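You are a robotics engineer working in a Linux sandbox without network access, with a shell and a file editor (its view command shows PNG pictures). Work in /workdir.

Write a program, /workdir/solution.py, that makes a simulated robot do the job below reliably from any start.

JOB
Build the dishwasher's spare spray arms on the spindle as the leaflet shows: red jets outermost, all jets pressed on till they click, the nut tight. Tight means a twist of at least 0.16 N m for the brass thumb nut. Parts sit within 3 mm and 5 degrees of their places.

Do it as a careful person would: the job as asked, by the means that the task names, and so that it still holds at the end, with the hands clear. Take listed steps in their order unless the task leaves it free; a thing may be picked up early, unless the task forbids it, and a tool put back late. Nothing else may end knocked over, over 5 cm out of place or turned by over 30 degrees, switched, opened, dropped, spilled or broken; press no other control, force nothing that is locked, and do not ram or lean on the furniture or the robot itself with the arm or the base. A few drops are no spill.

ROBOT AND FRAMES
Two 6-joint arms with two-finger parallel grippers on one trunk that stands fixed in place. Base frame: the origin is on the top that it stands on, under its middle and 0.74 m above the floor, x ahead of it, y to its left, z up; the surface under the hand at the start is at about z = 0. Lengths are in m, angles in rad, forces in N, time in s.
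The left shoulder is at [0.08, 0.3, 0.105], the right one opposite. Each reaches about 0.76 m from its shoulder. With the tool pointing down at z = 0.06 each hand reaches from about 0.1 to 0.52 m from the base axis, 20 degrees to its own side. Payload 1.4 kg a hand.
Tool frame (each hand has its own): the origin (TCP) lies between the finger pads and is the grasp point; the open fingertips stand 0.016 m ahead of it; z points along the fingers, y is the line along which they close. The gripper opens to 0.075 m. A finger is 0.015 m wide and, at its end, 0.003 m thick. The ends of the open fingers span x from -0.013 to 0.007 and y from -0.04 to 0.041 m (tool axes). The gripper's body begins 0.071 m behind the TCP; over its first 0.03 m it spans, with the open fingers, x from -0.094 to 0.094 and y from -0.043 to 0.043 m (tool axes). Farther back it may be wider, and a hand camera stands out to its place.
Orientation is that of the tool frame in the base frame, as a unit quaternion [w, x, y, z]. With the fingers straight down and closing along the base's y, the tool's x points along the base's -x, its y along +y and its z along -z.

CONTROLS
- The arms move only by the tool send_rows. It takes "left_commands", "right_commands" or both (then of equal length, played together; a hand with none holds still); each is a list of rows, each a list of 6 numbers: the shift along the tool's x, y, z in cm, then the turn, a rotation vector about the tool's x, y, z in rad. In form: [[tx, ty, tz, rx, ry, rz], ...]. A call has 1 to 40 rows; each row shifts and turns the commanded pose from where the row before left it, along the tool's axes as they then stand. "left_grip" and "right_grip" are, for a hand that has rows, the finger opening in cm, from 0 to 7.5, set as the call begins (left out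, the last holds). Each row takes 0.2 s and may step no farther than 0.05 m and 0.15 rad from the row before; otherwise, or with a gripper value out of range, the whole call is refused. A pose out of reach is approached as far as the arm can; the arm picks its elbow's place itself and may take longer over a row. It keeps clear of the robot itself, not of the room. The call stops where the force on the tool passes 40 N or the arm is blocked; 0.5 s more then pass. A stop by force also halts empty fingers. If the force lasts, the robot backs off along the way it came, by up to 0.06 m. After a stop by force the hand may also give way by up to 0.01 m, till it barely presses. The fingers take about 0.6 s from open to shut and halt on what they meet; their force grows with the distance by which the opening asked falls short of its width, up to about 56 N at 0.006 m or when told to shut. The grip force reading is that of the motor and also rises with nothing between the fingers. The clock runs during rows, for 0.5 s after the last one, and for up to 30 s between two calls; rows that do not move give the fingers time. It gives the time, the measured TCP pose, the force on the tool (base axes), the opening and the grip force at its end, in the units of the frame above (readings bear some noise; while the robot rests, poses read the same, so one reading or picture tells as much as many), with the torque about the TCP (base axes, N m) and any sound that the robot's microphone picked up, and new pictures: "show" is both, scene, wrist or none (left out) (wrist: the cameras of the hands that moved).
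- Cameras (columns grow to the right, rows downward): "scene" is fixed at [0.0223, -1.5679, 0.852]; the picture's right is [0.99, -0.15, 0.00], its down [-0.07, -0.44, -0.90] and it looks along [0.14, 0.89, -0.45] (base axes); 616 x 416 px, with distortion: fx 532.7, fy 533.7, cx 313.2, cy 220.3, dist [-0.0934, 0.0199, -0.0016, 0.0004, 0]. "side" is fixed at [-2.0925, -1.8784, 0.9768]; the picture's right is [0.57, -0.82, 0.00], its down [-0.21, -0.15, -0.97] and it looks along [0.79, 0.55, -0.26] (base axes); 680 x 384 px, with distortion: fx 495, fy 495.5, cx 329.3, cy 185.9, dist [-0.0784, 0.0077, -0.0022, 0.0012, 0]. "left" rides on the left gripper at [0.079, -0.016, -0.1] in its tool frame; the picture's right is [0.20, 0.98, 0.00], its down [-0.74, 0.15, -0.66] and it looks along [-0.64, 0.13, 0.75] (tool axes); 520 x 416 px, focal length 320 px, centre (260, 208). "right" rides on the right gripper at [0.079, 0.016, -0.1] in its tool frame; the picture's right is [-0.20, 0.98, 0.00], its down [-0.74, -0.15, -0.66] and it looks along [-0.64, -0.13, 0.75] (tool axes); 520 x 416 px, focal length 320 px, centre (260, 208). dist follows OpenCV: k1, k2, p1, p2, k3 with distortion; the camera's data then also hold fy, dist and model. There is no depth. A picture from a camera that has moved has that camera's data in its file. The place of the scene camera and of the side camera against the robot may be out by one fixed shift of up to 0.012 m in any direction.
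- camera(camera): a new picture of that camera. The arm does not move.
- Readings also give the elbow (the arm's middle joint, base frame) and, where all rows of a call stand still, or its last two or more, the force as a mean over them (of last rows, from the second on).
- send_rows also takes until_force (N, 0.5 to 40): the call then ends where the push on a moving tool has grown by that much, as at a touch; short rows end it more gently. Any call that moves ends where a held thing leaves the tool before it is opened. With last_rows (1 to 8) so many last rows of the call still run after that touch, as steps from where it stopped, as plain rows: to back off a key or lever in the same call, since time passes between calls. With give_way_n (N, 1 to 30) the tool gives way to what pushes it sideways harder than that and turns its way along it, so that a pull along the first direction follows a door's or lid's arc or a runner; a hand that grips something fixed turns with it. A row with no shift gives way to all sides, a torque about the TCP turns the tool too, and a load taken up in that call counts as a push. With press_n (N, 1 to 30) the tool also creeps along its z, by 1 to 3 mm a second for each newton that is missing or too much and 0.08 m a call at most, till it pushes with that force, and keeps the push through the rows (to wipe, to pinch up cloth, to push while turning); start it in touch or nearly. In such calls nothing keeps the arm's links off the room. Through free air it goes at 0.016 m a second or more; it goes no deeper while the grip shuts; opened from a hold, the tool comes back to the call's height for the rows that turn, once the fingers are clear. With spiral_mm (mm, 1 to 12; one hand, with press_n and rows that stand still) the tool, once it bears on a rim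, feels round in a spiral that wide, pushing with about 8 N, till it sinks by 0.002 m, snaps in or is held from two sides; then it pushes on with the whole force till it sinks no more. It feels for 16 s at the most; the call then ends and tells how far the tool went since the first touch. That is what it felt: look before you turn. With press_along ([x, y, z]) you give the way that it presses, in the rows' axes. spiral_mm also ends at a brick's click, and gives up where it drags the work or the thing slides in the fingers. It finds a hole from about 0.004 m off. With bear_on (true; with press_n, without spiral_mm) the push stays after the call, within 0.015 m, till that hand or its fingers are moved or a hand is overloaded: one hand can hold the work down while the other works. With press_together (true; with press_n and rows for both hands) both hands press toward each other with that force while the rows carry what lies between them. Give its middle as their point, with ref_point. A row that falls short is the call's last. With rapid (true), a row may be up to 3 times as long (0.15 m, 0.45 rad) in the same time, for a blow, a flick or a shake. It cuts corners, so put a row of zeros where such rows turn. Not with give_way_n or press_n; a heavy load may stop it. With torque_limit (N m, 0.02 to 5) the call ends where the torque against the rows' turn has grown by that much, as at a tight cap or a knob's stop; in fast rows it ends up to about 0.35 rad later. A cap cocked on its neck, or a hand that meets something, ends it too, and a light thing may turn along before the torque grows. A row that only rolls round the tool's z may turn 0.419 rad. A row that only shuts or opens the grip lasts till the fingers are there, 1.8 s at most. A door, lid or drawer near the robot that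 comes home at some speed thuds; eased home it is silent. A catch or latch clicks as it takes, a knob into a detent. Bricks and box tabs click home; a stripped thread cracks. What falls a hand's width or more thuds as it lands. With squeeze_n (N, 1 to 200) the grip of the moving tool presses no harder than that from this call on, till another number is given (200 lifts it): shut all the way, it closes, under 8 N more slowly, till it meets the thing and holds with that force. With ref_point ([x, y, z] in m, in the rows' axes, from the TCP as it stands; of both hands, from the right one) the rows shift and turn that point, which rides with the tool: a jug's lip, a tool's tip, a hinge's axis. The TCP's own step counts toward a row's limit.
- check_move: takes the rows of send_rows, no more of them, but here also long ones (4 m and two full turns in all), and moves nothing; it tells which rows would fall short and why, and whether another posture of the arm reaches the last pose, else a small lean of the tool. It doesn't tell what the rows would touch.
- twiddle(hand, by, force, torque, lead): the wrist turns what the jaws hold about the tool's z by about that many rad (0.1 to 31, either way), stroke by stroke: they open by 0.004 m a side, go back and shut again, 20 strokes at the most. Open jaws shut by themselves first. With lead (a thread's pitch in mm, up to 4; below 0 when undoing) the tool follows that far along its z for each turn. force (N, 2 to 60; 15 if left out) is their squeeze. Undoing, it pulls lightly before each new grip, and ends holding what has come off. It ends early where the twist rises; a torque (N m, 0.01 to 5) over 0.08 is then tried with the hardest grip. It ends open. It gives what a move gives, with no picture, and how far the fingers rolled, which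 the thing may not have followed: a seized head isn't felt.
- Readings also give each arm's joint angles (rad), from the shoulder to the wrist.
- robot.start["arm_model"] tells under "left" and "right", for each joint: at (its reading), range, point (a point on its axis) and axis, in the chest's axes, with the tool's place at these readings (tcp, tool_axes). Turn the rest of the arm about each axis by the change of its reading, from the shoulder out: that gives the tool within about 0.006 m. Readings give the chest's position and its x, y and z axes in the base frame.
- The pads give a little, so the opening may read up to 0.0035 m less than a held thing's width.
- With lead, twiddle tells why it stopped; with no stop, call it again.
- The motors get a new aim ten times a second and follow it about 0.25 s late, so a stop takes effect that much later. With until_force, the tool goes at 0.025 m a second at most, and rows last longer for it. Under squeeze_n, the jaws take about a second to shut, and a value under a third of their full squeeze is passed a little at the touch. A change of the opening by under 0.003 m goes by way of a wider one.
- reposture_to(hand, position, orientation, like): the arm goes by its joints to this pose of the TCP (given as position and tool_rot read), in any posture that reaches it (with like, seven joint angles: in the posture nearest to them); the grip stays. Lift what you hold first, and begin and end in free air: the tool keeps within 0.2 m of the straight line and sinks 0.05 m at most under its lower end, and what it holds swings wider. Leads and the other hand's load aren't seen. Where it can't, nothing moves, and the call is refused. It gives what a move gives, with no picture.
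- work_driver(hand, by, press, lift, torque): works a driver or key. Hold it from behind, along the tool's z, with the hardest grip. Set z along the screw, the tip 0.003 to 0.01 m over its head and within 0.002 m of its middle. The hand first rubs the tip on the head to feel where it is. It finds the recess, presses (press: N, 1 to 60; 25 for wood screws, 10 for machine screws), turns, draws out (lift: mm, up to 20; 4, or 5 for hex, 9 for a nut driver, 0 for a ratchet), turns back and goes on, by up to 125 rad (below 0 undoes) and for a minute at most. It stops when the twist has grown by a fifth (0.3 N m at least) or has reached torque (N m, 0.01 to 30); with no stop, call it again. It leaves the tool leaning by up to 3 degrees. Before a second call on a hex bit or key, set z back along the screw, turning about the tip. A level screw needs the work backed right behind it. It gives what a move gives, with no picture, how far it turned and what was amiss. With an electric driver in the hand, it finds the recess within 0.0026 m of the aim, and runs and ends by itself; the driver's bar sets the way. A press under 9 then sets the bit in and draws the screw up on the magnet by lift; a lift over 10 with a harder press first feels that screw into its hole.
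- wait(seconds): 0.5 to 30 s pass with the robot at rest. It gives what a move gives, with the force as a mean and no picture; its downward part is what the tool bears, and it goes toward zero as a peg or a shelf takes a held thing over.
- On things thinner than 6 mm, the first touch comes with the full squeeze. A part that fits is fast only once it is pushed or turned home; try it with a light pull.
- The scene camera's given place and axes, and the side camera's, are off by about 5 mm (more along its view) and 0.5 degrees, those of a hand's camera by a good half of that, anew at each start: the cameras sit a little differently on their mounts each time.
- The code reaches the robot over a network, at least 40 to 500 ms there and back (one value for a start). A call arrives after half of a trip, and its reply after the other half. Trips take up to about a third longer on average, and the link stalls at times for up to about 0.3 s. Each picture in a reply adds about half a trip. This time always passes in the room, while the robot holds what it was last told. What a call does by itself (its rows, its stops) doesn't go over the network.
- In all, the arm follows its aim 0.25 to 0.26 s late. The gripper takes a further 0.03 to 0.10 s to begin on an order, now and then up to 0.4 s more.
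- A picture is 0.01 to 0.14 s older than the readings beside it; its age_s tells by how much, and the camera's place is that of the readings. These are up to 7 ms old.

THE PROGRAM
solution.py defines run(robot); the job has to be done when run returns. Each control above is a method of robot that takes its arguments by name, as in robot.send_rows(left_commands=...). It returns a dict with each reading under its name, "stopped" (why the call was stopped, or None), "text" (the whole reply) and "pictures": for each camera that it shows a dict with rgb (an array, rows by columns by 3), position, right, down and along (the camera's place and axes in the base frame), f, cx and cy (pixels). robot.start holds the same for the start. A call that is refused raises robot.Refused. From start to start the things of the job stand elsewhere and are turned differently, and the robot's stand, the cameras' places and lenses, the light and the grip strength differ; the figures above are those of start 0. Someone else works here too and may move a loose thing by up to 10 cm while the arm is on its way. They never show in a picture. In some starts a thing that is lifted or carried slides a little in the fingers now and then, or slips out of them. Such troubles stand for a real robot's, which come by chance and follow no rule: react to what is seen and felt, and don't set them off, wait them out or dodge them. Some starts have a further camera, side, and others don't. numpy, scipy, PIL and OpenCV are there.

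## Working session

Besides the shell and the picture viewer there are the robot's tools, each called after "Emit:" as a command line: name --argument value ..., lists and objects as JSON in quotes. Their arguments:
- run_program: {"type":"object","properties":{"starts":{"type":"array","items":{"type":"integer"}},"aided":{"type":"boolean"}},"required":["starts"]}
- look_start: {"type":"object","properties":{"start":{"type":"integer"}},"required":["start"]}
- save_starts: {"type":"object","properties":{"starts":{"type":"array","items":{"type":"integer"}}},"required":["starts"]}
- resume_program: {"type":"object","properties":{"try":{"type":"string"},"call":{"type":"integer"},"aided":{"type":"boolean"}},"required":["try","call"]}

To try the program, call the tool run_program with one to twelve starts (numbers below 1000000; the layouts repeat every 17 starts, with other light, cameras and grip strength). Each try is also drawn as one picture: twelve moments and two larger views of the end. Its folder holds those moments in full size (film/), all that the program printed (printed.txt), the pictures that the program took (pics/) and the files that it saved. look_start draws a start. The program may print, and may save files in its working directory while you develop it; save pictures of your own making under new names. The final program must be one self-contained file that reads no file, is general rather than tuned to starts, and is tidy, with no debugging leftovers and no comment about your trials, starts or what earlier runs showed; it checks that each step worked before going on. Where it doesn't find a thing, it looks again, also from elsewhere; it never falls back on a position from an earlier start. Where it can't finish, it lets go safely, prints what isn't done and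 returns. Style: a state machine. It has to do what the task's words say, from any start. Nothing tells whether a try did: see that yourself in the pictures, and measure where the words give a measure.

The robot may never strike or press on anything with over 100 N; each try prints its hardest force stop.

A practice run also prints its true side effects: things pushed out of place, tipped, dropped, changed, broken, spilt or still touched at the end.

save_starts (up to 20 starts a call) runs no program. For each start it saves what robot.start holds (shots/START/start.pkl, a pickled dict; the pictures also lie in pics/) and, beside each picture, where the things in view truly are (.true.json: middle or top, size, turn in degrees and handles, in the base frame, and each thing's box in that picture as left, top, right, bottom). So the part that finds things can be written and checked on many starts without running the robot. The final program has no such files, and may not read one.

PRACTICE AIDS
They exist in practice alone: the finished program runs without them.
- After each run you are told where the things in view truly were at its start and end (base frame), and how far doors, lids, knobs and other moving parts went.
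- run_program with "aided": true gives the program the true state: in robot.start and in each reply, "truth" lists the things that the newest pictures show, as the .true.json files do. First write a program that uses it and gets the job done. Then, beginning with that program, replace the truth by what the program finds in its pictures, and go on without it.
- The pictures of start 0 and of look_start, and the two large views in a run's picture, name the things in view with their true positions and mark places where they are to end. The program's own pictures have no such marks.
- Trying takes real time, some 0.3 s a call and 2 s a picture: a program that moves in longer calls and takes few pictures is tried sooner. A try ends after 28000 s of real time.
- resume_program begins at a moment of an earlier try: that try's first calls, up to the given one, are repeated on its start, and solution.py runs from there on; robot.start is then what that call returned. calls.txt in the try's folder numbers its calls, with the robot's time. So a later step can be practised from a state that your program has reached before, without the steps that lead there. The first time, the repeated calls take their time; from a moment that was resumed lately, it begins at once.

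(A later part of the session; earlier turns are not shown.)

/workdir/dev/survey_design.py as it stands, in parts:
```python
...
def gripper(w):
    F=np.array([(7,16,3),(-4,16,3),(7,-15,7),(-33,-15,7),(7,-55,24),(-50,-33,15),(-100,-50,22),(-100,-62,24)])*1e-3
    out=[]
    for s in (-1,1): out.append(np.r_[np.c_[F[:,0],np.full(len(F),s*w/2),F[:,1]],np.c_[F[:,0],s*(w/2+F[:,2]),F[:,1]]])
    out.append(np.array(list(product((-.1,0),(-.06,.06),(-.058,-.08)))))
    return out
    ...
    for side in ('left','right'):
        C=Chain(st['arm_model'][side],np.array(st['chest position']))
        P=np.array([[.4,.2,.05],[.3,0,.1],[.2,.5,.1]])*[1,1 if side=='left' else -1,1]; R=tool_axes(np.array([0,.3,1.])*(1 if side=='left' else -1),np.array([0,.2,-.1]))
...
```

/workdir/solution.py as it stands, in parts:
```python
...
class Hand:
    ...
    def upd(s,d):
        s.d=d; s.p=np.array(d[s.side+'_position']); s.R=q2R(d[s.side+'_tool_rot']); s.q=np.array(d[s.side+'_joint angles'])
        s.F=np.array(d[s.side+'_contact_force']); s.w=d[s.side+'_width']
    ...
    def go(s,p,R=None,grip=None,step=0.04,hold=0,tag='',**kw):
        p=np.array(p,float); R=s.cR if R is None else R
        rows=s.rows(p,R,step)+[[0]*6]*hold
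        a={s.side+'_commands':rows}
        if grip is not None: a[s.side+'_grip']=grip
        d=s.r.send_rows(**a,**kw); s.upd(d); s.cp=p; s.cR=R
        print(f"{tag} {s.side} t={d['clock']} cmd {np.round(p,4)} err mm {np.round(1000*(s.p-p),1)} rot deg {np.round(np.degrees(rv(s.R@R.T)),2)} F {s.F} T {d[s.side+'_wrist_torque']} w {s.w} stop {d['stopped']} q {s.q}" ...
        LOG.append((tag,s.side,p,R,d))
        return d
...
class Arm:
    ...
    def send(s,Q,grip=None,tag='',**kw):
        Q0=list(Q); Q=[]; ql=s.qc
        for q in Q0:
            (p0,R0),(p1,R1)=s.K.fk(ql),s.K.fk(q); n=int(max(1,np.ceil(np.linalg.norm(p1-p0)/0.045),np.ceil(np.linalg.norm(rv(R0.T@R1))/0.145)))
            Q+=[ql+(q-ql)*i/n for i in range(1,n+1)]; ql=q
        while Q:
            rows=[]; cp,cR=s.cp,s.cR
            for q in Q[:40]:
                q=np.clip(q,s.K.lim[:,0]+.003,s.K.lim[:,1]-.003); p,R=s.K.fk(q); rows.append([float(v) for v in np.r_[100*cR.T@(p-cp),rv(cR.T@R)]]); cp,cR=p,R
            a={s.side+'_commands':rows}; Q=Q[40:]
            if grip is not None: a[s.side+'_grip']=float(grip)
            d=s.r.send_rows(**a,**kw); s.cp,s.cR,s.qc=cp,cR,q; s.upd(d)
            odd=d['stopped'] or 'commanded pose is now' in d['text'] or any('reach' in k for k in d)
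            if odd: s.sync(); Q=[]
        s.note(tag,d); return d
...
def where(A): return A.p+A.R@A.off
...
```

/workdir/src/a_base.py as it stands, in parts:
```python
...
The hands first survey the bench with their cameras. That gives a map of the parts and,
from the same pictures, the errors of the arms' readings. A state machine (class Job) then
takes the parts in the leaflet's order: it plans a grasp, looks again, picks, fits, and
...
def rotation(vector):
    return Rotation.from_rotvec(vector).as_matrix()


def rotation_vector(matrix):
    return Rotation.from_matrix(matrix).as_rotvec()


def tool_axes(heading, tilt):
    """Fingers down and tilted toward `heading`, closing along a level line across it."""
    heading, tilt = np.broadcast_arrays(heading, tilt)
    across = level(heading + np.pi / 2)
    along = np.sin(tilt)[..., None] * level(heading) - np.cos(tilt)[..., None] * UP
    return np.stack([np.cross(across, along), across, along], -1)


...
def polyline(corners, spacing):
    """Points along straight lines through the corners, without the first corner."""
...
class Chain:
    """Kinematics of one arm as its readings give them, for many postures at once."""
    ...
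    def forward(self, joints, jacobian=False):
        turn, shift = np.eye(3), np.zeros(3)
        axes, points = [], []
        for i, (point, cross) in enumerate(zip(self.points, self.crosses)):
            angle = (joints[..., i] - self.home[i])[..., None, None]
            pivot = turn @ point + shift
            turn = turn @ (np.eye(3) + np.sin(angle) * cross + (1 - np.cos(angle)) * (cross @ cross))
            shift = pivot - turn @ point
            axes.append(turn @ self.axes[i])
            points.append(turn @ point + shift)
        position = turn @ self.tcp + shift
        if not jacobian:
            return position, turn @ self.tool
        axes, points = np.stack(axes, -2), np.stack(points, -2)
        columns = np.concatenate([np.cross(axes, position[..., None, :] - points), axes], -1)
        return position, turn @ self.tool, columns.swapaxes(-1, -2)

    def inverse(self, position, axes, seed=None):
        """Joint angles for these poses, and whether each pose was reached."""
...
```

```bash
cd /workdir; df -h . | tail -1; du -sh runs; cat > src/b_hand.py <<'E'


# ---------------------------------------------------------------------------- the hands

FRICTION = np.array([9, 24, 18, 14, 10, 10]) * 1e-3    # how far a joint trails its command
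SHAKE = FRICTION * [1, 1, -1, 1, 1, 1]                 # frees all joints, hardly moves the TCP
PLAY = np.radians([0.2, 0.05, 0.03, 0.06, 0.12, 0.07])
OPEN = 0.075

# What a hand's calibration holds, with the spread expected of it: offsets of the joint
# readings, shift and turn of the camera on its mount, shift and turn of the arm's base.
ERROR_SPREAD = np.r_[np.radians([0.5, 1.2, 1.2, 5, 1.2, 3]), [0.004] * 3, np.radians([0.35] * 3),
                     [0.02, 0.005, 0.008], np.radians([1, 1.5, 0.5])]


class Halted(Exception):
    """A move did not run to its end."""


@dataclass
class Shot:
    """A wrist picture, with the state of the arm that took it."""
    hand: "Hand"
    rgb: np.ndarray
    joints: np.ndarray
    opening: float
    focal: float
    centre: np.ndarray
    place: np.ndarray = None
    axes: np.ndarray = None

    def locate(self):
        """Works out where the camera was, by the hand's present calibration."""
        self.place, self.axes = self.hand.camera(self.joints)
        return self

    def project(self, points):
        local = (points - self.place) @ self.axes
        return local[..., :2] / np.maximum(local[..., 2:], 1e-3) * self.focal + self.centre

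    def ray(self, pixels):
        flat = (pixels - self.centre) / self.focal
        return np.concatenate([flat, np.ones_like(flat[..., :1])], -1) @ self.axes.T

    def at_height(self, pixels, z):
        ray = self.ray(pixels)
        return self.place + ray * (z - self.place[2]) / np.minimum(ray[..., 2:], -1e-3)


class Hand:
    """One arm with its gripper and camera. Poses here are true ones, not read ones."""

    def __init__(self, robot, side):
        start = robot.start
        self.robot, self.side = robot, side
        self.chain = Chain(start["arm_model"][side], np.array(start["chest position"]))
        self.error = np.zeros(len(ERROR_SPREAD))
        self.sag = np.zeros(6)
        self.heard = []
        self.read(start)
        self.resync()
        picture = start["pictures"][side]
        position, axes = self.command
        self.mount = axes.T @ (picture["position"] - position), axes.T @ self.picture_axes(picture)

    @staticmethod
    def picture_axes(picture):
        columns = np.array([picture["right"], picture["down"], picture["along"]]).T
        return Rotation.from_matrix(columns).as_matrix()

    def read(self, reply):
        key = self.side + "_"
        w, x, y, z = reply[key + "tool_rot"]
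        self.reading = np.array(reply[key + "position"]), Rotation.from_quat([x, y, z, w]).as_matrix()
        seed = np.array(reply[key + "joint angles"])[self.chain.used]
        self.joints = self.chain.inverse(*self.reading, seed)[0]
        self.opening = reply[key + "width"]
        self.twist = reply[key + "wrist_torque"][2]
        self.reply = reply
        if reply.get("heard"):
            self.heard.append(str(reply["heard"]))

    def resync(self):
        """After a stop the robot takes the measured pose for the commanded one."""
        self.command = self.reading
        self.ordered = self.aim = self.joints

    def pose(self, joints, error=None):
        error = self.error if error is None else error
        position, axes = self.chain.forward(joints + error[:6])
        turn, base = rotation(error[15:18]), self.chain.shoulder
        return (position - base) @ turn.T + base + error[12:15], turn @ axes

    def camera(self, joints, error=None):
        error = self.error if error is None else error
        position, axes = self.pose(joints, error)
        place, turn = self.camera_in_tool(error)
        return position + axes @ place, axes @ turn

    def camera_in_tool(self, error=None):
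        error = self.error if error is None else error
        return self.mount[0] + error[6:9], self.mount[1] @ rotation(error[9:12])

    def links(self, joints):
        """The links stay behind the motors by the gears' play."""
        return joints - PLAY * np.tanh((self.ordered - joints) / 0.005)

    def now(self):
        return self.pose(self.links(self.joints))

    def solve(self, position, axes, seed=None):
        """Joint readings for true poses, and how far each is from a joint's limit."""
        turn, base = rotation(self.error[15:18]), self.chain.shoulder
        joints, reached = self.chain.inverse((position - self.error[12:15] - base) @ turn + base,
                                             turn.T @ axes, seed)
        joints = joints - self.error[:6]
        room = np.minimum(joints - self.chain.low, self.chain.high - joints).min(-1)
        return joints, np.where(reached, room, -1.0)

    def rows(self, orders):
        """Rows for send_rows that lead through these joint angles, and the angles of each."""
        path = np.vstack([self.ordered, np.clip(orders, self.chain.low + 0.004, self.chain.high - 0.004)])
        positions, axes = self.chain.forward(path)
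        turns = rotation_vector(axes[:-1].swapaxes(1, 2) @ axes[1:])
        counts = np.maximum(np.linalg.norm(np.diff(positions, axis=0), axis=1) / 0.042,
                            np.linalg.norm(turns, axis=1) / 0.135)
        path = np.concatenate([np.linspace(a, b, int(n) + 2)[1:] for a, b, n in zip(path, path[1:], counts)])
        positions, axes = self.chain.forward(path)
        before = np.concatenate([[self.command[1]], axes[:-1]])
        shifts = np.einsum("ni,nij->nj", np.diff(np.vstack([self.command[0], positions]), axis=0), before)
        return np.hstack([100 * shifts, rotation_vector(before.swapaxes(1, 2) @ axes)]), path

    def send(self, orders, opening=None, **options):
        rows, path = self.rows(orders)
        if opening is not None:
            options[self.side + "_grip"] = float(100 * np.clip(opening, 0, OPEN))
        show = options.pop("show", "none")
        for first in range(0, len(rows), 40):
            last = min(first + 40, len(rows))
            options[self.side + "_commands"] = rows[first:last].tolist()
            reply = self.robot.send_rows(show=show if last == len(rows) else "none", **options)
            self.read(reply)
            self.ordered = path[last - 1]
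            self.command = self.chain.forward(self.ordered)
            if reply["stopped"] or "commanded pose is now" in reply["text"] or any("reach" in k for k in reply):
                self.resync()
                raise Halted(reply["stopped"] or "a pose was out of reach")

    def follow(self, path, rest=0, **options):
        """Goes through joint waypoints, with the command ahead by each joint's friction."""
        steps = np.diff(np.vstack([self.aim, path]), axis=0)
        orders = path + self.sag + 0.8 * FRICTION * np.tanh(steps / 0.004)
        self.aim = path[-1]
        self.send(np.vstack([orders] + [orders[-1]] * rest), **options)

    def stay(self, rows, **options):
        self.send(np.tile(self.ordered, (rows, 1)), **options)

    def shot(self):
        """The picture that came with the last reply, or else a new one."""
        pictures = self.reply.get("pictures") or {}
        picture = (pictures if self.side in pictures else self.robot.camera(camera=self.side)["pictures"])[self.side]
        self.reply = {}
        axes = self.picture_axes(picture) @ self.mount[1].T
        joints = self.chain.inverse(picture["position"] - axes @ self.mount[0], axes, self.joints)[0]
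        centre = np.array([picture["cx"], picture["cy"]]) - 0.5
        return Shot(self, np.asarray(picture["rgb"]), self.links(joints), self.opening, picture["f"], centre).locate()
E
cat > dev/rec.py <<'E'


import pickle as _pk, time as _tm
class Recorder:
    def __init__(s,r): s._r=r; s.start=r.start; s.Refused=r.Refused; s.log=[('start',{},s.strip(r.start))]; s.n=0
    def strip(s,d): return {k:({c:{a:b for a,b in p.items() if a!='rgb'} for c,p in v.items()} if k=='pictures' else v) for k,v in d.items()}
    def __getattr__(s,name):
        def call(**kw):
            d=getattr(s._r,name)(**kw); s.n+=1; s.log.append((name,kw,s.strip(d))); s.last=d; return d
        return call
    def dump(s): _pk.dump(s.log,open('calls.pkl','wb'))
E
cat > /tmp/tail.py <<'E'
SURVEY = np.array([
    [0.0, -0.4, 2.0, 1.1, 1.2, -1.3], [0.8, 0.0, 1.7, 1.4, 1.9, -1.6], [0.7, -0.1, 1.8, 1.35, 1.6, 0.0],
    [0.7, -0.6, 2.1, 1.1, 1.9, 1.2], [0.9, 0.4, 1.0, 1.4, 1.9, 0.9], [0.4, 0.4, 1.2, 1.3, 1.4, 1.3],
    [0.4, 0.2, 1.4, 1.4, 1.3, 1.7], [0.7, 0.2, 1.4, 1.3, 1.2, 1.8], [0.6, -0.1, 1.6, 1.4, 1.3, 1.9],
    [0.3, -0.3, 1.9, 1.4, 1.2, 1.5], [-0.2, 0.0, 1.7, 1.3, 1.1, 1.4], [-0.5, 0.4, 1.1, 1.2, 1.2, 1.8],
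    [-0.6, 0.2, 1.1, 1.4, 1.2, 1.9], [-0.7, 0.1, 1.4, 1.4, 1.2, 1.8], [-1.1, -0.3, 1.9, 1.4, 1.1, 1.7],
    [-1.0, -0.2, 1.7, 1.4, 1.2, 1.3], [-1.3, -0.4, 2.0, 1.4, 1.3, 1.8], [-1.4, -0.1, 1.8, 1.4, 1.3, 1.0],
    [-0.9, -0.2, 1.8, 1.4, 1.57, 0.0]])
def run(robot):
    robot=Recorder(robot); H=[Hand(robot,s) for s in ('right','left')]; shots=[]
    try:
        for h in H:
            p,R=h.now(); h.follow(h.solve(p+np.array([[0,0,.02],[0,0,.04],[-.01,0,.06]]),tool_axes(np.zeros(3),np.array([.05,.2,.35])),h.joints)[0])
        H[1].follow(polyline([H[1].aim,SURVEY[-1]],0.14))
        for h in H:
            for q in SURVEY:
                try: h.follow(polyline([h.aim,q],0.14),rest=2,show='wrist')
                except Halted as e: print('halt',h.side,q,e); continue
                s=h.shot(); shots.append((h.side,s.joints,s.opening,robot.n,h.joints-q))
        print('done',robot.last['clock'],np.abs([s[4] for s in shots]).mean(0).round(3))
    finally: robot.dump(); _pk.dump(shots,open('shots.pkl','wb'))
E
cat src/a_base.py src/b_hand.py dev/rec.py /tmp/tail.py > solution.py
cat > /tmp/c.py <<'E'
import sys; sys.path.insert(0,'dev'); sys.path.insert(0,'.')
from survey_design import gripper,st
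from solution import *
np.set_printoptions(precision=3,suppress=True,linewidth=200)
class R: start=st
h=Hand(R,'right'); G=np.concatenate(gripper(.075)+[np.array(list(product((.06,.11),(-.01,.04),(-.09,-.125))))])
p,_=h.now(); q,m=h.solve(p+np.array([[0,0,.02],[0,0,.04],[-.01,0,.06]]),tool_axes(np.zeros(3),np.array([.05,.2,.35])),h.joints); print(q,m)
S=np.vstack([q[-1],SURVEY])
for a,b in zip(S,S[1:]):
    p,Rr=h.pose(polyline([a,b],.05)); W=np.einsum('nij,kj->nki',Rr,G)+p[:,None]
    print(b,p[-1],W[...,2].min().round(3),(W[...,0]-.55*W[...,2]).max().round(3),np.linalg.norm(W[...,:2]-h.chain.shoulder[:2],axis=2).min().round(3))
E
python /tmp/c.py
```

```text
/dev/vda        252G  2.0G   80G   3% /
522M	runs
[[0.013 0.391 1.275 1.425 1.571 0.013]
 [0.014 0.252 1.372 1.317 1.574 0.014]
 [0.015 0.081 1.507 1.204 1.576 0.015]] [0.111 0.219 0.332]
[ 0.  -0.4  2.   1.1  1.2 -1.3] [ 0.318 -0.279  0.175] 0.145 0.318 0.144
[ 0.8  0.   1.7  1.4  1.9 -1.6] [ 0.324 -0.165  0.18 ] 0.141 0.278 0.173
[ 0.7  -0.1   1.8   1.35  1.6   0.  ] [ 0.233 -0.16   0.152] 0.134 0.267 0.099
[ 0.7 -0.6  2.1  1.1  1.9  1.2] [ 0.241 -0.168  0.182] 0.135 0.223 0.092
[0.9 0.4 1.  1.4 1.9 0.9] [0.331 0.008 0.211] 0.155 0.233 0.139
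[0.4 0.4 1.2 1.3 1.4 1.3] [ 0.413 -0.075  0.174] 0.147 0.389 0.324
[0.4 0.2 1.4 1.4 1.3 1.7] [ 0.354 -0.082  0.197] 0.15 0.383 0.278
[0.7 0.2 1.4 1.3 1.2 1.8] [0.286 0.021 0.211] 0.178 0.312 0.28
[ 0.6 -0.1  1.6  1.4  1.3  1.9] [ 0.261 -0.06   0.231] 0.193 0.259 0.201
[ 0.3 -0.3  1.9  1.4  1.2  1.5] [ 0.236 -0.14   0.198] 0.175 0.21 0.16
[-0.2  0.   1.7  1.3  1.1  1.4] [ 0.369 -0.246  0.195] 0.171 0.308 0.167
[-0.5  0.4  1.1  1.2  1.2  1.8] [ 0.514 -0.434  0.236] 0.173 0.423 0.243
[-0.6  0.2  1.1  1.4  1.2  1.9] [ 0.443 -0.442  0.3  ] 0.217 0.407 0.296
[-0.7  0.1  1.4  1.4  1.2  1.8] [ 0.39  -0.447  0.24 ] 0.217 0.312 0.258
[-1.1 -0.3  1.9  1.4  1.1  1.7] [ 0.263 -0.447  0.21 ] 0.191 0.288 0.147
[-1.  -0.2  1.7  1.4  1.2  1.3] [ 0.277 -0.454  0.23 ] 0.192 0.19 0.153
[-1.3 -0.4  2.   1.4  1.3  1.8] [ 0.197 -0.475  0.182] 0.162 0.185 0.118
[-1.4 -0.1  1.8  1.4  1.3  1. ] [ 0.178 -0.513  0.17 ] 0.147 0.125 0.124
[-0.9  -0.2   1.8   1.4   1.57  0.  ] [ 0.187 -0.46   0.172] 0.145 0.161 0.079
```

```bash
cd /workdir; python - <<'E'
s=open('src/b_hand.py').read()
s=s.replace('''    def pose(self, joints, error=None):''','''    def anchor(self):
        """Rows are relative; this one absolute move makes the commanded pose exactly known."""
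        position, axes = self.command
        x, y, z, w = Rotation.from_matrix(axes).as_quat().tolist()
        self.read(self.robot.reposture_to(hand=self.side, position=position.tolist(), orientation=[w, x, y, z]))

    def pose(self, joints, error=None):''')
open('src/b_hand.py','w').write(s)
s=open('/tmp/tail.py').read()
s=s.replace("h.joints)[0])\n","h.joints)[0]); h.anchor()\n")
open('/tmp/tail.py','w').write(s)
E
cat src/a_base.py src/b_hand.py dev/rec.py /tmp/tail.py > solution.py
```

```text
(no output)
```

Emit:
run_program --starts '[0,1,2,3,4,5,6,7,8,9,10,11]' --aided true

```text
start 0: the program ran to its end; ended at 129 s after 43 calls; force stops 0; side effects: none; picture: runs/023_start0/film.png
truly, at the start (base frame, m): slide ring middle [0.399, 0.206, 0.008], turned -128.0 degrees; wide wash arm middle [0.215, 0.001, 0.016], turned 159.0 degrees; spacer bush middle [0.489, -0.436, 0.008], turned 86.0 degrees; thin rinse arm middle [0.17, -0.227, 0.013], turned -94.0 degrees; brass thumb nut middle [0.356, -0.238, 0.011], turned 13.0 degrees; wash jet middle [0.301, 0.184, 0.011], turned 164.0 degrees; wash jet middle [0.439, 0.008, 0.011], turned -169.0 degrees; wash jet middle [0.426, -0.176, 0.011], turned 172.0 degrees; drive jet middle [0.472, 0.143, 0.011], turned 143.0 degrees; drive jet middle [0.421, -0.125, 0.011], turned -151.0 degrees; rinse jet middle [0.299, -0.452, 0.011], turned 18.0 degrees; rinse jet middle [0.331, -0.417, 0.011], turned 180.0 degrees; rinse jet middle [0.282, -0.39, 0.011], turned -10.0 degrees; rack tag middle [0.424, 0.303, 0.02], turned -90.0 degrees; push pin middle [0.359, 0.335, 0.024], turned -90.0 degrees; rack tag middle [0.424, 0.345, 0.02], turned -90.0 degrees
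truly, at the end (base frame, m): wide wash arm middle [0.215, 0.001, 0.016], turned 159.0 degrees; spacer bush middle [0.489, -0.436, 0.008], turned 86.0 degrees; thin rinse arm middle [0.17, -0.227, 0.013], turned -94.0 degrees; brass thumb nut middle [0.356, -0.238, 0.011], turned 13.0 degrees; wash jet middle [0.439, 0.008, 0.011], turned -169.0 degrees; wash jet middle [0.426, -0.176, 0.011], turned 172.0 degrees; drive jet middle [0.472, 0.143, 0.011], turned 143.0 degrees; drive jet middle [0.421, -0.125, 0.011], turned -151.0 degrees; rinse jet middle [0.299, -0.452, 0.011], turned 18.0 degrees; rinse jet middle [0.331, -0.417, 0.011], turned 180.0 degrees; rinse jet middle [0.282, -0.39, 0.011], turned -10.0 degrees; top rail middle [0.319, 0.445, 0.009], turned 0.0 degrees; top rail middle [0.319, 0.393, 0.009], turned 0.0 degrees; shot glass rack middle [0.319, 0.62, 0.033], turned -90.0 degrees; spray face middle [0.219, -0.72, 0.008], turned -90.0 degrees; face gasket middle [0.129, -0.725, 0.014], turned -90.0 degrees
done 128.9 [0.004 0.008 0.005 0.005 0.006 0.004]

start 1: the program ran to its end; ended at 120 s after 43 calls; force stops 0; side effects: none; picture: runs/023_start1/film.png
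truly, at the start (base frame, m): slide ring middle [0.35, -0.193, 0.008], turned 31.0 degrees; wide wash arm middle [0.197, -0.044, 0.016], turned 119.0 degrees; spacer bush middle [0.502, -0.186, 0.011], turned -18.0 degrees; thin rinse arm middle [0.181, -0.409, 0.012], turned -102.0 degrees; brass thumb nut middle [0.361, -0.512, 0.011], turned -32.0 degrees; wash jet middle [0.329, 0.062, 0.011], turned -154.0 degrees; wash jet middle [0.32, -0.247, 0.011], turned 25.0 degrees; wash jet middle [0.403, -0.12, 0.011], turned 174.0 degrees; wash jet middle [0.42, 0.088, 0.01], turned -13.0 degrees; drive jet middle [0.388, -0.031, 0.011], turned 39.0 degrees; drive jet middle [0.512, -0.024, 0.011], turned 38.0 degrees; rinse jet middle [0.279, -0.361, 0.011], turned 45.0 degrees; rinse jet middle [0.405, -0.388, 0.011], turned -57.0 degrees; rinse jet middle [0.489, -0.278, 0.011], turned 124.0 degrees; rinse jet middle [0.259, -0.593, 0.011], turned -22.0 degrees; top rail middle [0.369, 0.295, 0.009], turned 0.0 degrees
truly, at the end (base frame, m): slide ring middle [0.35, -0.193, 0.008], turned 31.0 degrees; wide wash arm middle [0.197, -0.044, 0.016], turned 119.0 degrees; spacer bush middle [0.502, -0.186, 0.011], turned -18.0 degrees; thin rinse arm middle [0.181, -0.409, 0.012], turned -102.0 degrees; brass thumb nut middle [0.361, -0.512, 0.011], turned -32.0 degrees; wash jet middle [0.329, 0.062, 0.011], turned -154.0 degrees; wash jet middle [0.32, -0.247, 0.011], turned 25.0 degrees; wash jet middle [0.403, -0.12, 0.011], turned 174.0 degrees; wash jet middle [0.42, 0.088, 0.01], turned -13.0 degrees; drive jet middle [0.388, -0.031, 0.011], turned 39.0 degrees; drive jet middle [0.512, -0.024, 0.011], turned 38.0 degrees; rinse jet middle [0.279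, -0.361, 0.011], turned 45.0 degrees; rinse jet middle [0.405, -0.388, 0.011], turned -57.0 degrees; rinse jet middle [0.489, -0.278, 0.011], turned 124.0 degrees; rinse jet middle [0.259, -0.593, 0.011], turned -22.0 degrees; shot glass rack middle [0.369, 0.47, 0.033], turned -90.0 degrees
done 119.9 [0.003 0.007 0.006 0.005 0.005 0.004]

start 2: the program ran to its end; ended at 118 s after 43 calls; force stops 0; side effects: none; picture: runs/023_start2/film.png
truly, at the start (base frame, m): slide ring middle [0.374, 0.252, 0.008], turned -118.0 degrees; wide wash arm middle [0.445, 0.428, 0.016], turned 173.0 degrees; spacer bush middle [0.433, -0.227, 0.011], turned -17.0 degrees; thin rinse arm middle [0.201, -0.09, 0.012], turned 96.0 degrees; brass thumb nut middle [0.327, -0.233, 0.011], turned 11.0 degrees; wash jet middle [0.401, 0.196, 0.011], turned -42.0 degrees; wash jet middle [0.361, 0.14, 0.011], turned 42.0 degrees; wash jet middle [0.308, 0.05, 0.011], turned 54.0 degrees; drive jet middle [0.346, 0.196, 0.011], turned -116.0 degrees; drive jet middle [0.44, 0.152, 0.011], turned 49.0 degrees; rinse jet middle [0.463, -0.269, 0.008], turned 4.0 degrees; rinse jet middle [0.248, 0.081, 0.011], turned 99.0 degrees; rinse jet middle [0.512, 0.105, 0.011], turned 124.0 degrees; rack tag middle [0.474, 0.503, 0.02], turned -90.0 degrees; rubber bumper middle [0.369, -0.525, 0.016], turned -90.0 degrees; push pin middle [0.359, 0.535, 0.024], turned -90.0 degrees
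truly, at the end (base frame, m): slide ring middle [0.374, 0.252, 0.008], turned -118.0 degrees; wide wash arm middle [0.445, 0.428, 0.016], turned 173.0 degrees; spacer bush middle [0.433, -0.227, 0.011], turned -17.0 degrees; thin rinse arm middle [0.201, -0.09, 0.012], turned 96.0 degrees; brass thumb nut middle [0.327, -0.233, 0.011], turned 11.0 degrees; wash jet middle [0.401, 0.196, 0.011], turned -42.0 degrees; wash jet middle [0.361, 0.14, 0.011], turned 42.0 degrees; wash jet middle [0.308, 0.05, 0.011], turned 54.0 degrees; drive jet middle [0.346, 0.196, 0.011], turned -116.0 degrees; rinse jet middle [0.463, -0.269, 0.008], turned 4.0 degrees; rinse jet middle [0.248, 0.081, 0.011], turned 99.0 degrees; face gasket middle [0.179, -0.525, 0.014], turned -90.0 degrees; push pin middle [0.259, 0.535, 0.024], turned -90.0 degrees; spray face middle [0.269, -0.52, 0.008], turned -90.0 degrees; push pin middle [0.309, 0.535, 0.024], turned -90.0 degrees; push pin middle [0.359, 0.535, 0.024], turned -90.0 degrees
done 118.2 [0.004 0.008 0.006 0.006 0.006 0.005]

start 3: the program ran to its end; ended at 125 s after 43 calls; force stops 0; side effects: none; picture: runs/023_start3/film.png
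truly, at the start (base frame, m): slide ring middle [0.439, 0.276, 0.008], turned -148.0 degrees; wide wash arm middle [0.248, 0.124, 0.016], turned 97.0 degrees; spacer bush middle [0.368, -0.24, 0.011], turned -87.0 degrees; thin rinse arm middle [0.408, -0.423, 0.01], turned 3.0 degrees; brass thumb nut middle [0.3, -0.169, 0.011], turned 55.0 degrees; wash jet middle [0.369, 0.266, 0.011], turned 86.0 degrees; wash jet middle [0.113, -0.061, 0.008], turned -30.0 degrees; wash jet middle [0.348, -0.181, 0.011], turned -9.0 degrees; wash jet middle [0.071, 0.053, 0.008], turned -123.0 degrees; drive jet middle [0.332, 0.187, 0.011], turned 169.0 degrees; drive jet middle [0.468, 0.207, 0.011], turned 15.0 degrees; rinse jet middle [0.201, -0.194, 0.011], turned -148.0 degrees; rinse jet middle [0.114, -0.207, 0.008], turned 6.0 degrees; rinse jet middle [0.159, 0.067, 0.009], turned -58.0 degrees; rinse jet middle [0.46, -0.039, 0.011], turned 92.0 degrees; rack tag middle [0.424, 0.353, 0.02], turned -90.0 degrees
truly, at the end (base frame, m): slide ring middle [0.439, 0.276, 0.008], turned -148.0 degrees; wide wash arm middle [0.248, 0.124, 0.016], turned 97.0 degrees; spacer bush middle [0.368, -0.24, 0.011], turned -87.0 degrees; thin rinse arm middle [0.408, -0.423, 0.01], turned 3.0 degrees; brass thumb nut middle [0.3, -0.169, 0.011], turned 55.0 degrees; wash jet middle [0.369, 0.266, 0.011], turned 86.0 degrees; wash jet middle [0.113, -0.061, 0.008], turned -30.0 degrees; wash jet middle [0.348, -0.181, 0.011], turned -9.0 degrees; wash jet middle [0.071, 0.053, 0.008], turned -123.0 degrees; drive jet middle [0.332, 0.187, 0.011], turned 169.0 degrees; drive jet middle [0.468, 0.207, 0.011], turned 15.0 degrees; rinse jet middle [0.201, -0.194, 0.011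], turned -148.0 degrees; rinse jet middle [0.114, -0.207, 0.008], turned 6.0 degrees; rinse jet middle [0.159, 0.067, 0.009], turned -58.0 degrees; rinse jet middle [0.46, -0.039, 0.011], turned 92.0 degrees; push pin middle [0.209, 0.385, 0.024], turned -90.0 degrees
done 125.3 [0.004 0.007 0.004 0.004 0.006 0.005]

start 4: the program ran to its end; ended at 118 s after 43 calls; force stops 0; side effects: none; picture: runs/023_start4/film.png
truly, at the start (base frame, m): slide ring middle [0.331, 0.377, 0.008], turned -8.0 degrees; wide wash arm middle [0.257, 0.211, 0.016], turned -89.0 degrees; spacer bush middle [0.281, -0.046, 0.011], turned -75.0 degrees; thin rinse arm middle [0.209, -0.202, 0.013], turned -179.0 degrees; brass thumb nut middle [0.424, -0.134, 0.011], turned -92.0 degrees; wash jet middle [0.376, 0.096, 0.011], turned 116.0 degrees; wash jet middle [0.346, -0.011, 0.011], turned -49.0 degrees; wash jet middle [0.304, 0.03, 0.011], turned 176.0 degrees; wash jet middle [0.415, 0.367, 0.011], turned 32.0 degrees; drive jet middle [0.417, 0.229, 0.011], turned -61.0 degrees; drive jet middle [0.448, -0.061, 0.011], turned 9.0 degrees; rinse jet middle [0.491, 0.052, 0.011], turned -12.0 degrees; rinse jet middle [0.336, -0.26, 0.011], turned 174.0 degrees; rinse jet middle [0.364, 0.146, 0.011], turned 63.0 degrees; rinse jet middle [0.38, -0.075, 0.011], turned 167.0 degrees; rack tag middle [0.474, 0.453, 0.02], turned -90.0 degrees
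truly, at the end (base frame, m): slide ring middle [0.331, 0.377, 0.008], turned -8.0 degrees; wide wash arm middle [0.257, 0.211, 0.016], turned -89.0 degrees; spacer bush middle [0.281, -0.046, 0.011], turned -75.0 degrees; thin rinse arm middle [0.209, -0.202, 0.013], turned -179.0 degrees; brass thumb nut middle [0.424, -0.134, 0.011], turned -92.0 degrees; wash jet middle [0.346, -0.011, 0.011], turned -49.0 degrees; wash jet middle [0.304, 0.03, 0.011], turned 176.0 degrees; drive jet middle [0.448, -0.061, 0.011], turned 9.0 degrees; rinse jet middle [0.491, 0.052, 0.011], turned -12.0 degrees; rinse jet middle [0.336, -0.26, 0.011], turned 174.0 degrees; rinse jet middle [0.38, -0.075, 0.011], turned 167.0 degrees; push pin middle [0.259, 0.485, 0.024], turned -90.0 degrees; push pin middle [0.309, 0.485, 0.024], turned -90.0 degrees; face gasket middle [0.179, -0.575, 0.014], turned -90.0 degrees; spray face middle [0.269, -0.57, 0.008], turned -90.0 degrees; push pin middle [0.359, 0.485, 0.024], turned -90.0 degrees
done 118.2 [0.004 0.007 0.006 0.005 0.006 0.004]

start 5: the program ran to its end; ended at 128 s after 43 calls; force stops 0; side effects: none; picture: runs/023_start5/film.png
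truly, at the start (base frame, m): slide ring middle [0.215, 0.15, 0.008], turned 71.0 degrees; wide wash arm middle [0.335, 0.284, 0.016], turned -176.0 degrees; thin rinse arm middle [0.23, -0.111, 0.013], turned -101.0 degrees; brass thumb nut middle [0.302, -0.294, 0.011], turned 164.0 degrees; wash jet middle [0.342, 0.085, 0.011], turned -20.0 degrees; wash jet middle [0.462, -0.195, 0.011], turned 81.0 degrees; wash jet middle [0.347, 0.136, 0.011], turned 1.0 degrees; wash jet middle [0.38, -0.005, 0.011], turned -73.0 degrees; drive jet middle [0.433, 0.088, 0.011], turned -47.0 degrees; drive jet middle [0.299, 0.064, 0.011], turned 124.0 degrees; rinse jet middle [0.34, -0.034, 0.011], turned -139.0 degrees; rinse jet middle [0.349, -0.108, 0.011], turned 117.0 degrees; rinse jet middle [0.315, -0.178, 0.011], turned -33.0 degrees; rinse jet middle [0.317, -0.426, 0.008], turned 29.0 degrees; push pin middle [0.409, 0.385, 0.024], turned -90.0 degrees; push pin middle [0.359, 0.385, 0.024], turned -90.0 degrees
truly, at the end (base frame, m): wide wash arm middle [0.335, 0.284, 0.016], turned -176.0 degrees; spacer bush middle [0.489, -0.037, 0.011], turned 107.0 degrees; thin rinse arm middle [0.23, -0.111, 0.013], turned -101.0 degrees; brass thumb nut middle [0.302, -0.294, 0.011], turned 164.0 degrees; wash jet middle [0.342, 0.085, 0.011], turned -20.0 degrees; wash jet middle [0.462, -0.195, 0.011], turned 81.0 degrees; wash jet middle [0.347, 0.136, 0.011], turned 1.0 degrees; wash jet middle [0.38, -0.005, 0.011], turned -73.0 degrees; drive jet middle [0.433, 0.088, 0.011], turned -47.0 degrees; rinse jet middle [0.34, -0.034, 0.011], turned -139.0 degrees; rinse jet middle [0.349, -0.108, 0.011], turned 117.0 degrees; rinse jet middle [0.315, -0.178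, 0.011], turned -33.0 degrees; rinse jet middle [0.317, -0.426, 0.008], turned 29.0 degrees; push pin middle [0.309, 0.385, 0.024], turned -90.0 degrees; push pin middle [0.359, 0.385, 0.024], turned -90.0 degrees; top rail middle [0.369, 0.443, 0.009], turned 0.0 degrees
done 128.0 [0.003 0.008 0.005 0.004 0.005 0.005]

start 6: the program ran to its end; ended at 123 s after 43 calls; force stops 0; side effects: none; picture: runs/023_start6/film.png
truly, at the start (base frame, m): slide ring middle [0.326, 0.078, 0.008], turned -149.0 degrees; wide wash arm middle [0.256, -0.036, 0.016], turned 87.0 degrees; spacer bush middle [0.506, -0.249, 0.011], turned -103.0 degrees; thin rinse arm middle [0.17, -0.495, 0.012], turned -111.0 degrees; brass thumb nut middle [0.55, -0.564, 0.008], turned 133.0 degrees; wash jet middle [0.097, -0.112, 0.008], turned -25.0 degrees; wash jet middle [0.157, -0.196, 0.008], turned -81.0 degrees; wash jet middle [0.291, -0.296, 0.011], turned 83.0 degrees; wash jet middle [0.54, 0.052, 0.008], turned 154.0 degrees; drive jet middle [0.429, -0.005, 0.011], turned -167.0 degrees; drive jet middle [0.455, -0.219, 0.011], turned 115.0 degrees; rinse jet middle [0.287, -0.382, 0.011], turned -40.0 degrees; rinse jet middle [0.428, -0.593, 0.011], turned 28.0 degrees; rinse jet middle [0.406, -0.505, 0.011], turned 45.0 degrees; rinse jet middle [0.202, -0.334, 0.008], turned -85.0 degrees; top rail middle [0.369, 0.295, 0.009], turned 0.0 degrees
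truly, at the end (base frame, m): slide ring middle [0.326, 0.078, 0.008], turned -149.0 degrees; wide wash arm middle [0.256, -0.036, 0.016], turned 87.0 degrees; spacer bush middle [0.506, -0.249, 0.011], turned -103.0 degrees; thin rinse arm middle [0.17, -0.495, 0.012], turned -111.0 degrees; brass thumb nut middle [0.55, -0.564, 0.008], turned 133.0 degrees; wash jet middle [0.097, -0.112, 0.008], turned -25.0 degrees; wash jet middle [0.157, -0.196, 0.008], turned -81.0 degrees; wash jet middle [0.291, -0.296, 0.011], turned 83.0 degrees; wash jet middle [0.54, 0.052, 0.008], turned 154.0 degrees; drive jet middle [0.429, -0.005, 0.011], turned -167.0 degrees; drive jet middle [0.455, -0.219, 0.011], turned 115.0 degrees; rinse jet middle [0.287, -0.382, 0.011], turned -40.0 degrees; rinse jet middle [0.428, -0.593, 0.011], turned 28.0 degrees; rinse jet middle [0.406, -0.505, 0.011], turned 45.0 degrees; rinse jet middle [0.202, -0.334, 0.008], turned -85.0 degrees; shot glass rack middle [0.369, 0.47, 0.033], turned -90.0 degrees
done 122.5 [0.003 0.009 0.004 0.004 0.005 0.004]

start 7: the program ran to its end; ended at 120 s after 43 calls; force stops 0; side effects: none; picture: runs/023_start7/film.png
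truly, at the start (base frame, m): slide ring middle [0.095, 0.15, 0.005], turned 155.0 degrees; wide wash arm middle [0.272, 0.207, 0.016], turned -91.0 degrees; spacer bush middle [0.453, 0.038, 0.011], turned 87.0 degrees; thin rinse arm middle [0.179, -0.183, 0.01], turned 83.0 degrees; brass thumb nut middle [0.346, -0.183, 0.011], turned 103.0 degrees; wash jet middle [0.354, 0.397, 0.008], turned 36.0 degrees; wash jet middle [0.411, 0.385, 0.011], turned -75.0 degrees; wash jet middle [0.468, 0.223, 0.011], turned 13.0 degrees; wash jet middle [0.412, 0.317, 0.011], turned -11.0 degrees; drive jet middle [0.369, 0.191, 0.011], turned -172.0 degrees; drive jet middle [0.159, 0.206, 0.008], turned 126.0 degrees; rinse jet middle [0.417, -0.085, 0.011], turned -53.0 degrees; rinse jet middle [0.376, -0.015, 0.011], turned 54.0 degrees; rinse jet middle [0.494, -0.076, 0.011], turned 180.0 degrees; rinse jet middle [0.358, 0.097, 0.011], turned 117.0 degrees; rack tag middle [0.474, 0.453, 0.02], turned -90.0 degrees
truly, at the end (base frame, m): slide ring middle [0.095, 0.15, 0.005], turned 155.0 degrees; wide wash arm middle [0.272, 0.207, 0.016], turned -91.0 degrees; thin rinse arm middle [0.179, -0.183, 0.01], turned 83.0 degrees; brass thumb nut middle [0.346, -0.183, 0.011], turned 103.0 degrees; wash jet middle [0.354, 0.397, 0.008], turned 36.0 degrees; wash jet middle [0.411, 0.385, 0.011], turned -75.0 degrees; wash jet middle [0.412, 0.317, 0.011], turned -11.0 degrees; rinse jet middle [0.417, -0.085, 0.011], turned -53.0 degrees; rinse jet middle [0.494, -0.076, 0.011], turned 180.0 degrees; push pin middle [0.259, 0.485, 0.024], turned -90.0 degrees; push pin middle [0.309, 0.485, 0.024], turned -90.0 degrees; face gasket middle [0.179, -0.575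, 0.014], turned -90.0 degrees; push pin middle [0.359, 0.485, 0.024], turned -90.0 degrees; spray face middle [0.269, -0.57, 0.008], turned -90.0 degrees; top rail middle [0.369, 0.543, 0.009], turned 0.0 degrees; push pin middle [0.409, 0.485, 0.024], turned -90.0 degrees
done 119.7 [0.003 0.01  0.007 0.006 0.005 0.004]

start 8: the program ran to its end; ended at 130 s after 43 calls; force stops 0; side effects: none; picture: runs/023_start8/film.png
truly, at the start (base frame, m): slide ring middle [0.502, -0.012, 0.008], turned -77.0 degrees; wide wash arm middle [0.185, 0.0, 0.015], turned -66.0 degrees; spacer bush middle [0.359, -0.258, 0.011], turned -64.0 degrees; thin rinse arm middle [0.252, -0.365, 0.013], turned 91.0 degrees; brass thumb nut middle [0.401, -0.336, 0.011], turned -117.0 degrees; wash jet middle [0.454, -0.209, 0.011], turned 125.0 degrees; wash jet middle [0.434, -0.259, 0.011], turned 98.0 degrees; wash jet middle [0.468, -0.158, 0.011], turned 98.0 degrees; wash jet middle [0.301, -0.153, 0.011], turned -157.0 degrees; drive jet middle [0.382, -0.008, 0.011], turned -132.0 degrees; rinse jet middle [0.369, -0.401, 0.011], turned 105.0 degrees; rinse jet middle [0.207, -0.414, 0.009], turned 126.0 degrees; rinse jet middle [0.354, -0.503, 0.011], turned 41.0 degrees; push pin middle [0.409, 0.285, 0.024], turned -90.0 degrees; push pin middle [0.359, 0.285, 0.024], turned -90.0 degrees; rack tag middle [0.474, 0.295, 0.02], turned -90.0 degrees
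truly, at the end (base frame, m): slide ring middle [0.502, -0.012, 0.008], turned -77.0 degrees; wide wash arm middle [0.185, 0.0, 0.015], turned -66.0 degrees; spacer bush middle [0.359, -0.258, 0.011], turned -64.0 degrees; thin rinse arm middle [0.252, -0.365, 0.013], turned 91.0 degrees; brass thumb nut middle [0.401, -0.336, 0.011], turned -117.0 degrees; wash jet middle [0.454, -0.209, 0.011], turned 125.0 degrees; wash jet middle [0.434, -0.259, 0.011], turned 98.0 degrees; wash jet middle [0.468, -0.158, 0.011], turned 98.0 degrees; wash jet middle [0.301, -0.153, 0.011], turned -157.0 degrees; drive jet middle [0.382, -0.008, 0.011], turned -132.0 degrees; rinse jet middle [0.369, -0.401, 0.011], turned 105.0 degrees; rinse jet middle [0.207, -0.414, 0.009], turned 126.0 degrees; rinse jet middle [0.354, -0.503, 0.011], turned 41.0 degrees; top rail middle [0.369, 0.395, 0.009], turned 0.0 degrees; shot glass rack middle [0.369, 0.57, 0.033], turned -90.0 degrees; face gasket middle [0.179, -0.775, 0.014], turned -90.0 degrees
done 129.9 [0.003 0.009 0.005 0.005 0.006 0.005]

start 9: the program ran to its end; ended at 128 s after 43 calls; force stops 0; side effects: none; picture: runs/023_start9/film.png
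truly, at the start (base frame, m): slide ring middle [0.454, 0.255, 0.008], turned 77.0 degrees; wide wash arm middle [0.14, 0.075, 0.013], turned -96.0 degrees; spacer bush middle [0.503, -0.366, 0.011], turned 35.0 degrees; thin rinse arm middle [0.508, -0.31, 0.013], turned -177.0 degrees; brass thumb nut middle [0.297, -0.047, 0.011], turned -104.0 degrees; wash jet middle [0.317, 0.088, 0.011], turned -45.0 degrees; wash jet middle [0.505, 0.083, 0.011], turned 117.0 degrees; wash jet middle [0.527, 0.22, 0.01], turned 12.0 degrees; wash jet middle [0.507, -0.084, 0.011], turned -112.0 degrees; drive jet middle [0.382, 0.014, 0.011], turned 24.0 degrees; drive jet middle [0.5, -0.126, 0.011], turned 40.0 degrees; rinse jet middle [0.367, -0.237, 0.011], turned 134.0 degrees; rinse jet middle [0.34, -0.171, 0.011], turned -174.0 degrees; rinse jet middle [0.231, -0.303, 0.011], turned 158.0 degrees; rinse jet middle [0.169, -0.264, 0.008], turned -123.0 degrees; push pin middle [0.409, 0.385, 0.024], turned -90.0 degrees
truly, at the end (base frame, m): slide ring middle [0.454, 0.255, 0.008], turned 77.0 degrees; wide wash arm middle [0.14, 0.075, 0.013], turned -96.0 degrees; spacer bush middle [0.503, -0.366, 0.011], turned 35.0 degrees; thin rinse arm middle [0.508, -0.31, 0.013], turned -177.0 degrees; brass thumb nut middle [0.297, -0.047, 0.011], turned -104.0 degrees; wash jet middle [0.317, 0.088, 0.011], turned -45.0 degrees; wash jet middle [0.505, 0.083, 0.011], turned 117.0 degrees; wash jet middle [0.527, 0.22, 0.01], turned 12.0 degrees; wash jet middle [0.507, -0.084, 0.011], turned -112.0 degrees; drive jet middle [0.382, 0.014, 0.011], turned 24.0 degrees; drive jet middle [0.5, -0.126, 0.011], turned 40.0 degrees; rinse jet middle [0.367, -0.237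, 0.011], turned 134.0 degrees; rinse jet middle [0.34, -0.171, 0.011], turned -174.0 degrees; rinse jet middle [0.231, -0.303, 0.011], turned 158.0 degrees; rinse jet middle [0.169, -0.264, 0.008], turned -123.0 degrees; push pin middle [0.259, 0.385, 0.024], turned -90.0 degrees
done 127.5 [0.003 0.008 0.004 0.005 0.004 0.004]

start 10: the program ran to its end; ended at 137 s after 43 calls; force stops 0; side effects: none; picture: runs/023_start10/film.png
truly, at the start (base frame, m): slide ring middle [0.388, 0.088, 0.008], turned 34.0 degrees; wide wash arm middle [0.185, 0.033, 0.015], turned 127.0 degrees; spacer bush middle [0.455, -0.157, 0.011], turned 171.0 degrees; thin rinse arm middle [0.253, -0.25, 0.013], turned -170.0 degrees; brass thumb nut middle [0.329, -0.502, 0.011], turned -18.0 degrees; wash jet middle [0.469, -0.024, 0.011], turned -90.0 degrees; wash jet middle [0.504, -0.253, 0.011], turned -161.0 degrees; wash jet middle [0.368, -0.044, 0.011], turned -120.0 degrees; drive jet middle [0.42, -0.231, 0.011], turned 155.0 degrees; drive jet middle [0.488, 0.163, 0.011], turned -93.0 degrees; rinse jet middle [0.331, -0.182, 0.011], turned 120.0 degrees; rinse jet middle [0.44, -0.301, 0.011], turned -178.0 degrees; rinse jet middle [0.273, -0.485, 0.011], turned 9.0 degrees; rinse jet middle [0.399, -0.492, 0.011], turned -155.0 degrees; push pin middle [0.409, 0.285, 0.024], turned -90.0 degrees; push pin middle [0.359, 0.285, 0.024], turned -90.0 degrees
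truly, at the end (base frame, m): slide ring middle [0.388, 0.088, 0.008], turned 34.0 degrees; wide wash arm middle [0.185, 0.033, 0.015], turned 127.0 degrees; spacer bush middle [0.455, -0.157, 0.011], turned 171.0 degrees; thin rinse arm middle [0.253, -0.25, 0.013], turned -170.0 degrees; brass thumb nut middle [0.329, -0.502, 0.011], turned -18.0 degrees; wash jet middle [0.469, -0.024, 0.011], turned -90.0 degrees; wash jet middle [0.504, -0.253, 0.011], turned -161.0 degrees; wash jet middle [0.368, -0.044, 0.011], turned -120.0 degrees; drive jet middle [0.42, -0.231, 0.011], turned 155.0 degrees; drive jet middle [0.488, 0.163, 0.011], turned -93.0 degrees; rinse jet middle [0.331, -0.182, 0.011], turned 120.0 degrees; rinse jet middle [0.44, -0.301, 0.011], turned -178.0 degrees; rinse jet middle [0.273, -0.485, 0.011], turned 9.0 degrees; rinse jet middle [0.399, -0.492, 0.011], turned -155.0 degrees; push pin middle [0.259, 0.285, 0.024], turned -90.0 degrees; push pin middle [0.309, 0.285, 0.024], turned -90.0 degrees
done 136.7 [0.003 0.007 0.004 0.004 0.005 0.004]

start 11: the program ran to its end; ended at 126 s after 43 calls; force stops 0; side effects: none; picture: runs/023_start11/film.png
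truly, at the start (base frame, m): slide ring middle [0.448, -0.124, 0.008], turned 106.0 degrees; wide wash arm middle [0.185, -0.117, 0.016], turned -163.0 degrees; spacer bush middle [0.344, -0.315, 0.011], turned 48.0 degrees; thin rinse arm middle [0.185, -0.482, 0.012], turned 62.0 degrees; brass thumb nut middle [0.495, -0.526, 0.011], turned -77.0 degrees; wash jet middle [0.391, -0.157, 0.011], turned 94.0 degrees; wash jet middle [0.456, -0.285, 0.011], turned 154.0 degrees; drive jet middle [0.472, -0.186, 0.011], turned 29.0 degrees; rinse jet middle [0.379, -0.445, 0.011], turned 68.0 degrees; rinse jet middle [0.395, -0.368, 0.011], turned -52.0 degrees; top rail middle [0.369, 0.295, 0.009], turned 0.0 degrees; top rail middle [0.369, 0.243, 0.009], turned 0.0 degrees; push pin middle [0.409, 0.185, 0.024], turned -90.0 degrees; rack tag middle [0.474, 0.195, 0.02], turned -90.0 degrees; rack tag middle [0.474, 0.153, 0.02], turned -90.0 degrees; shot glass rack middle [0.369, 0.47, 0.033], turned -90.0 degrees
truly, at the end (base frame, m): slide ring middle [0.448, -0.124, 0.008], turned 106.0 degrees; wide wash arm middle [0.185, -0.117, 0.016], turned -163.0 degrees; spacer bush middle [0.344, -0.315, 0.011], turned 48.0 degrees; thin rinse arm middle [0.185, -0.482, 0.012], turned 62.0 degrees; brass thumb nut middle [0.495, -0.526, 0.011], turned -77.0 degrees; wash jet middle [0.391, -0.157, 0.011], turned 94.0 degrees; rinse jet middle [0.306, -0.566, 0.011], turned -9.0 degrees; rinse jet middle [0.379, -0.445, 0.011], turned 68.0 degrees; shot glass rack middle [0.369, 0.47, 0.033], turned -90.0 degrees; long divider middle [0.369, 0.645, 0.03], turned 0.0 degrees; top rail middle [0.369, 0.295, 0.009], turned 0.0 degrees; long divider middle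 [0.369, 0.681, 0.03], turned 0.0 degrees; top rail middle [0.369, 0.243, 0.009], turned 0.0 degrees; short divider middle [0.369, 0.717, 0.03], turned 0.0 degrees; short divider middle [0.369, 0.753, 0.03], turned 0.0 degrees; rack tag middle [0.474, 0.195, 0.02], turned -90.0 degrees
done 125.5 [0.003 0.009 0.005 0.004 0.005 0.003]
```

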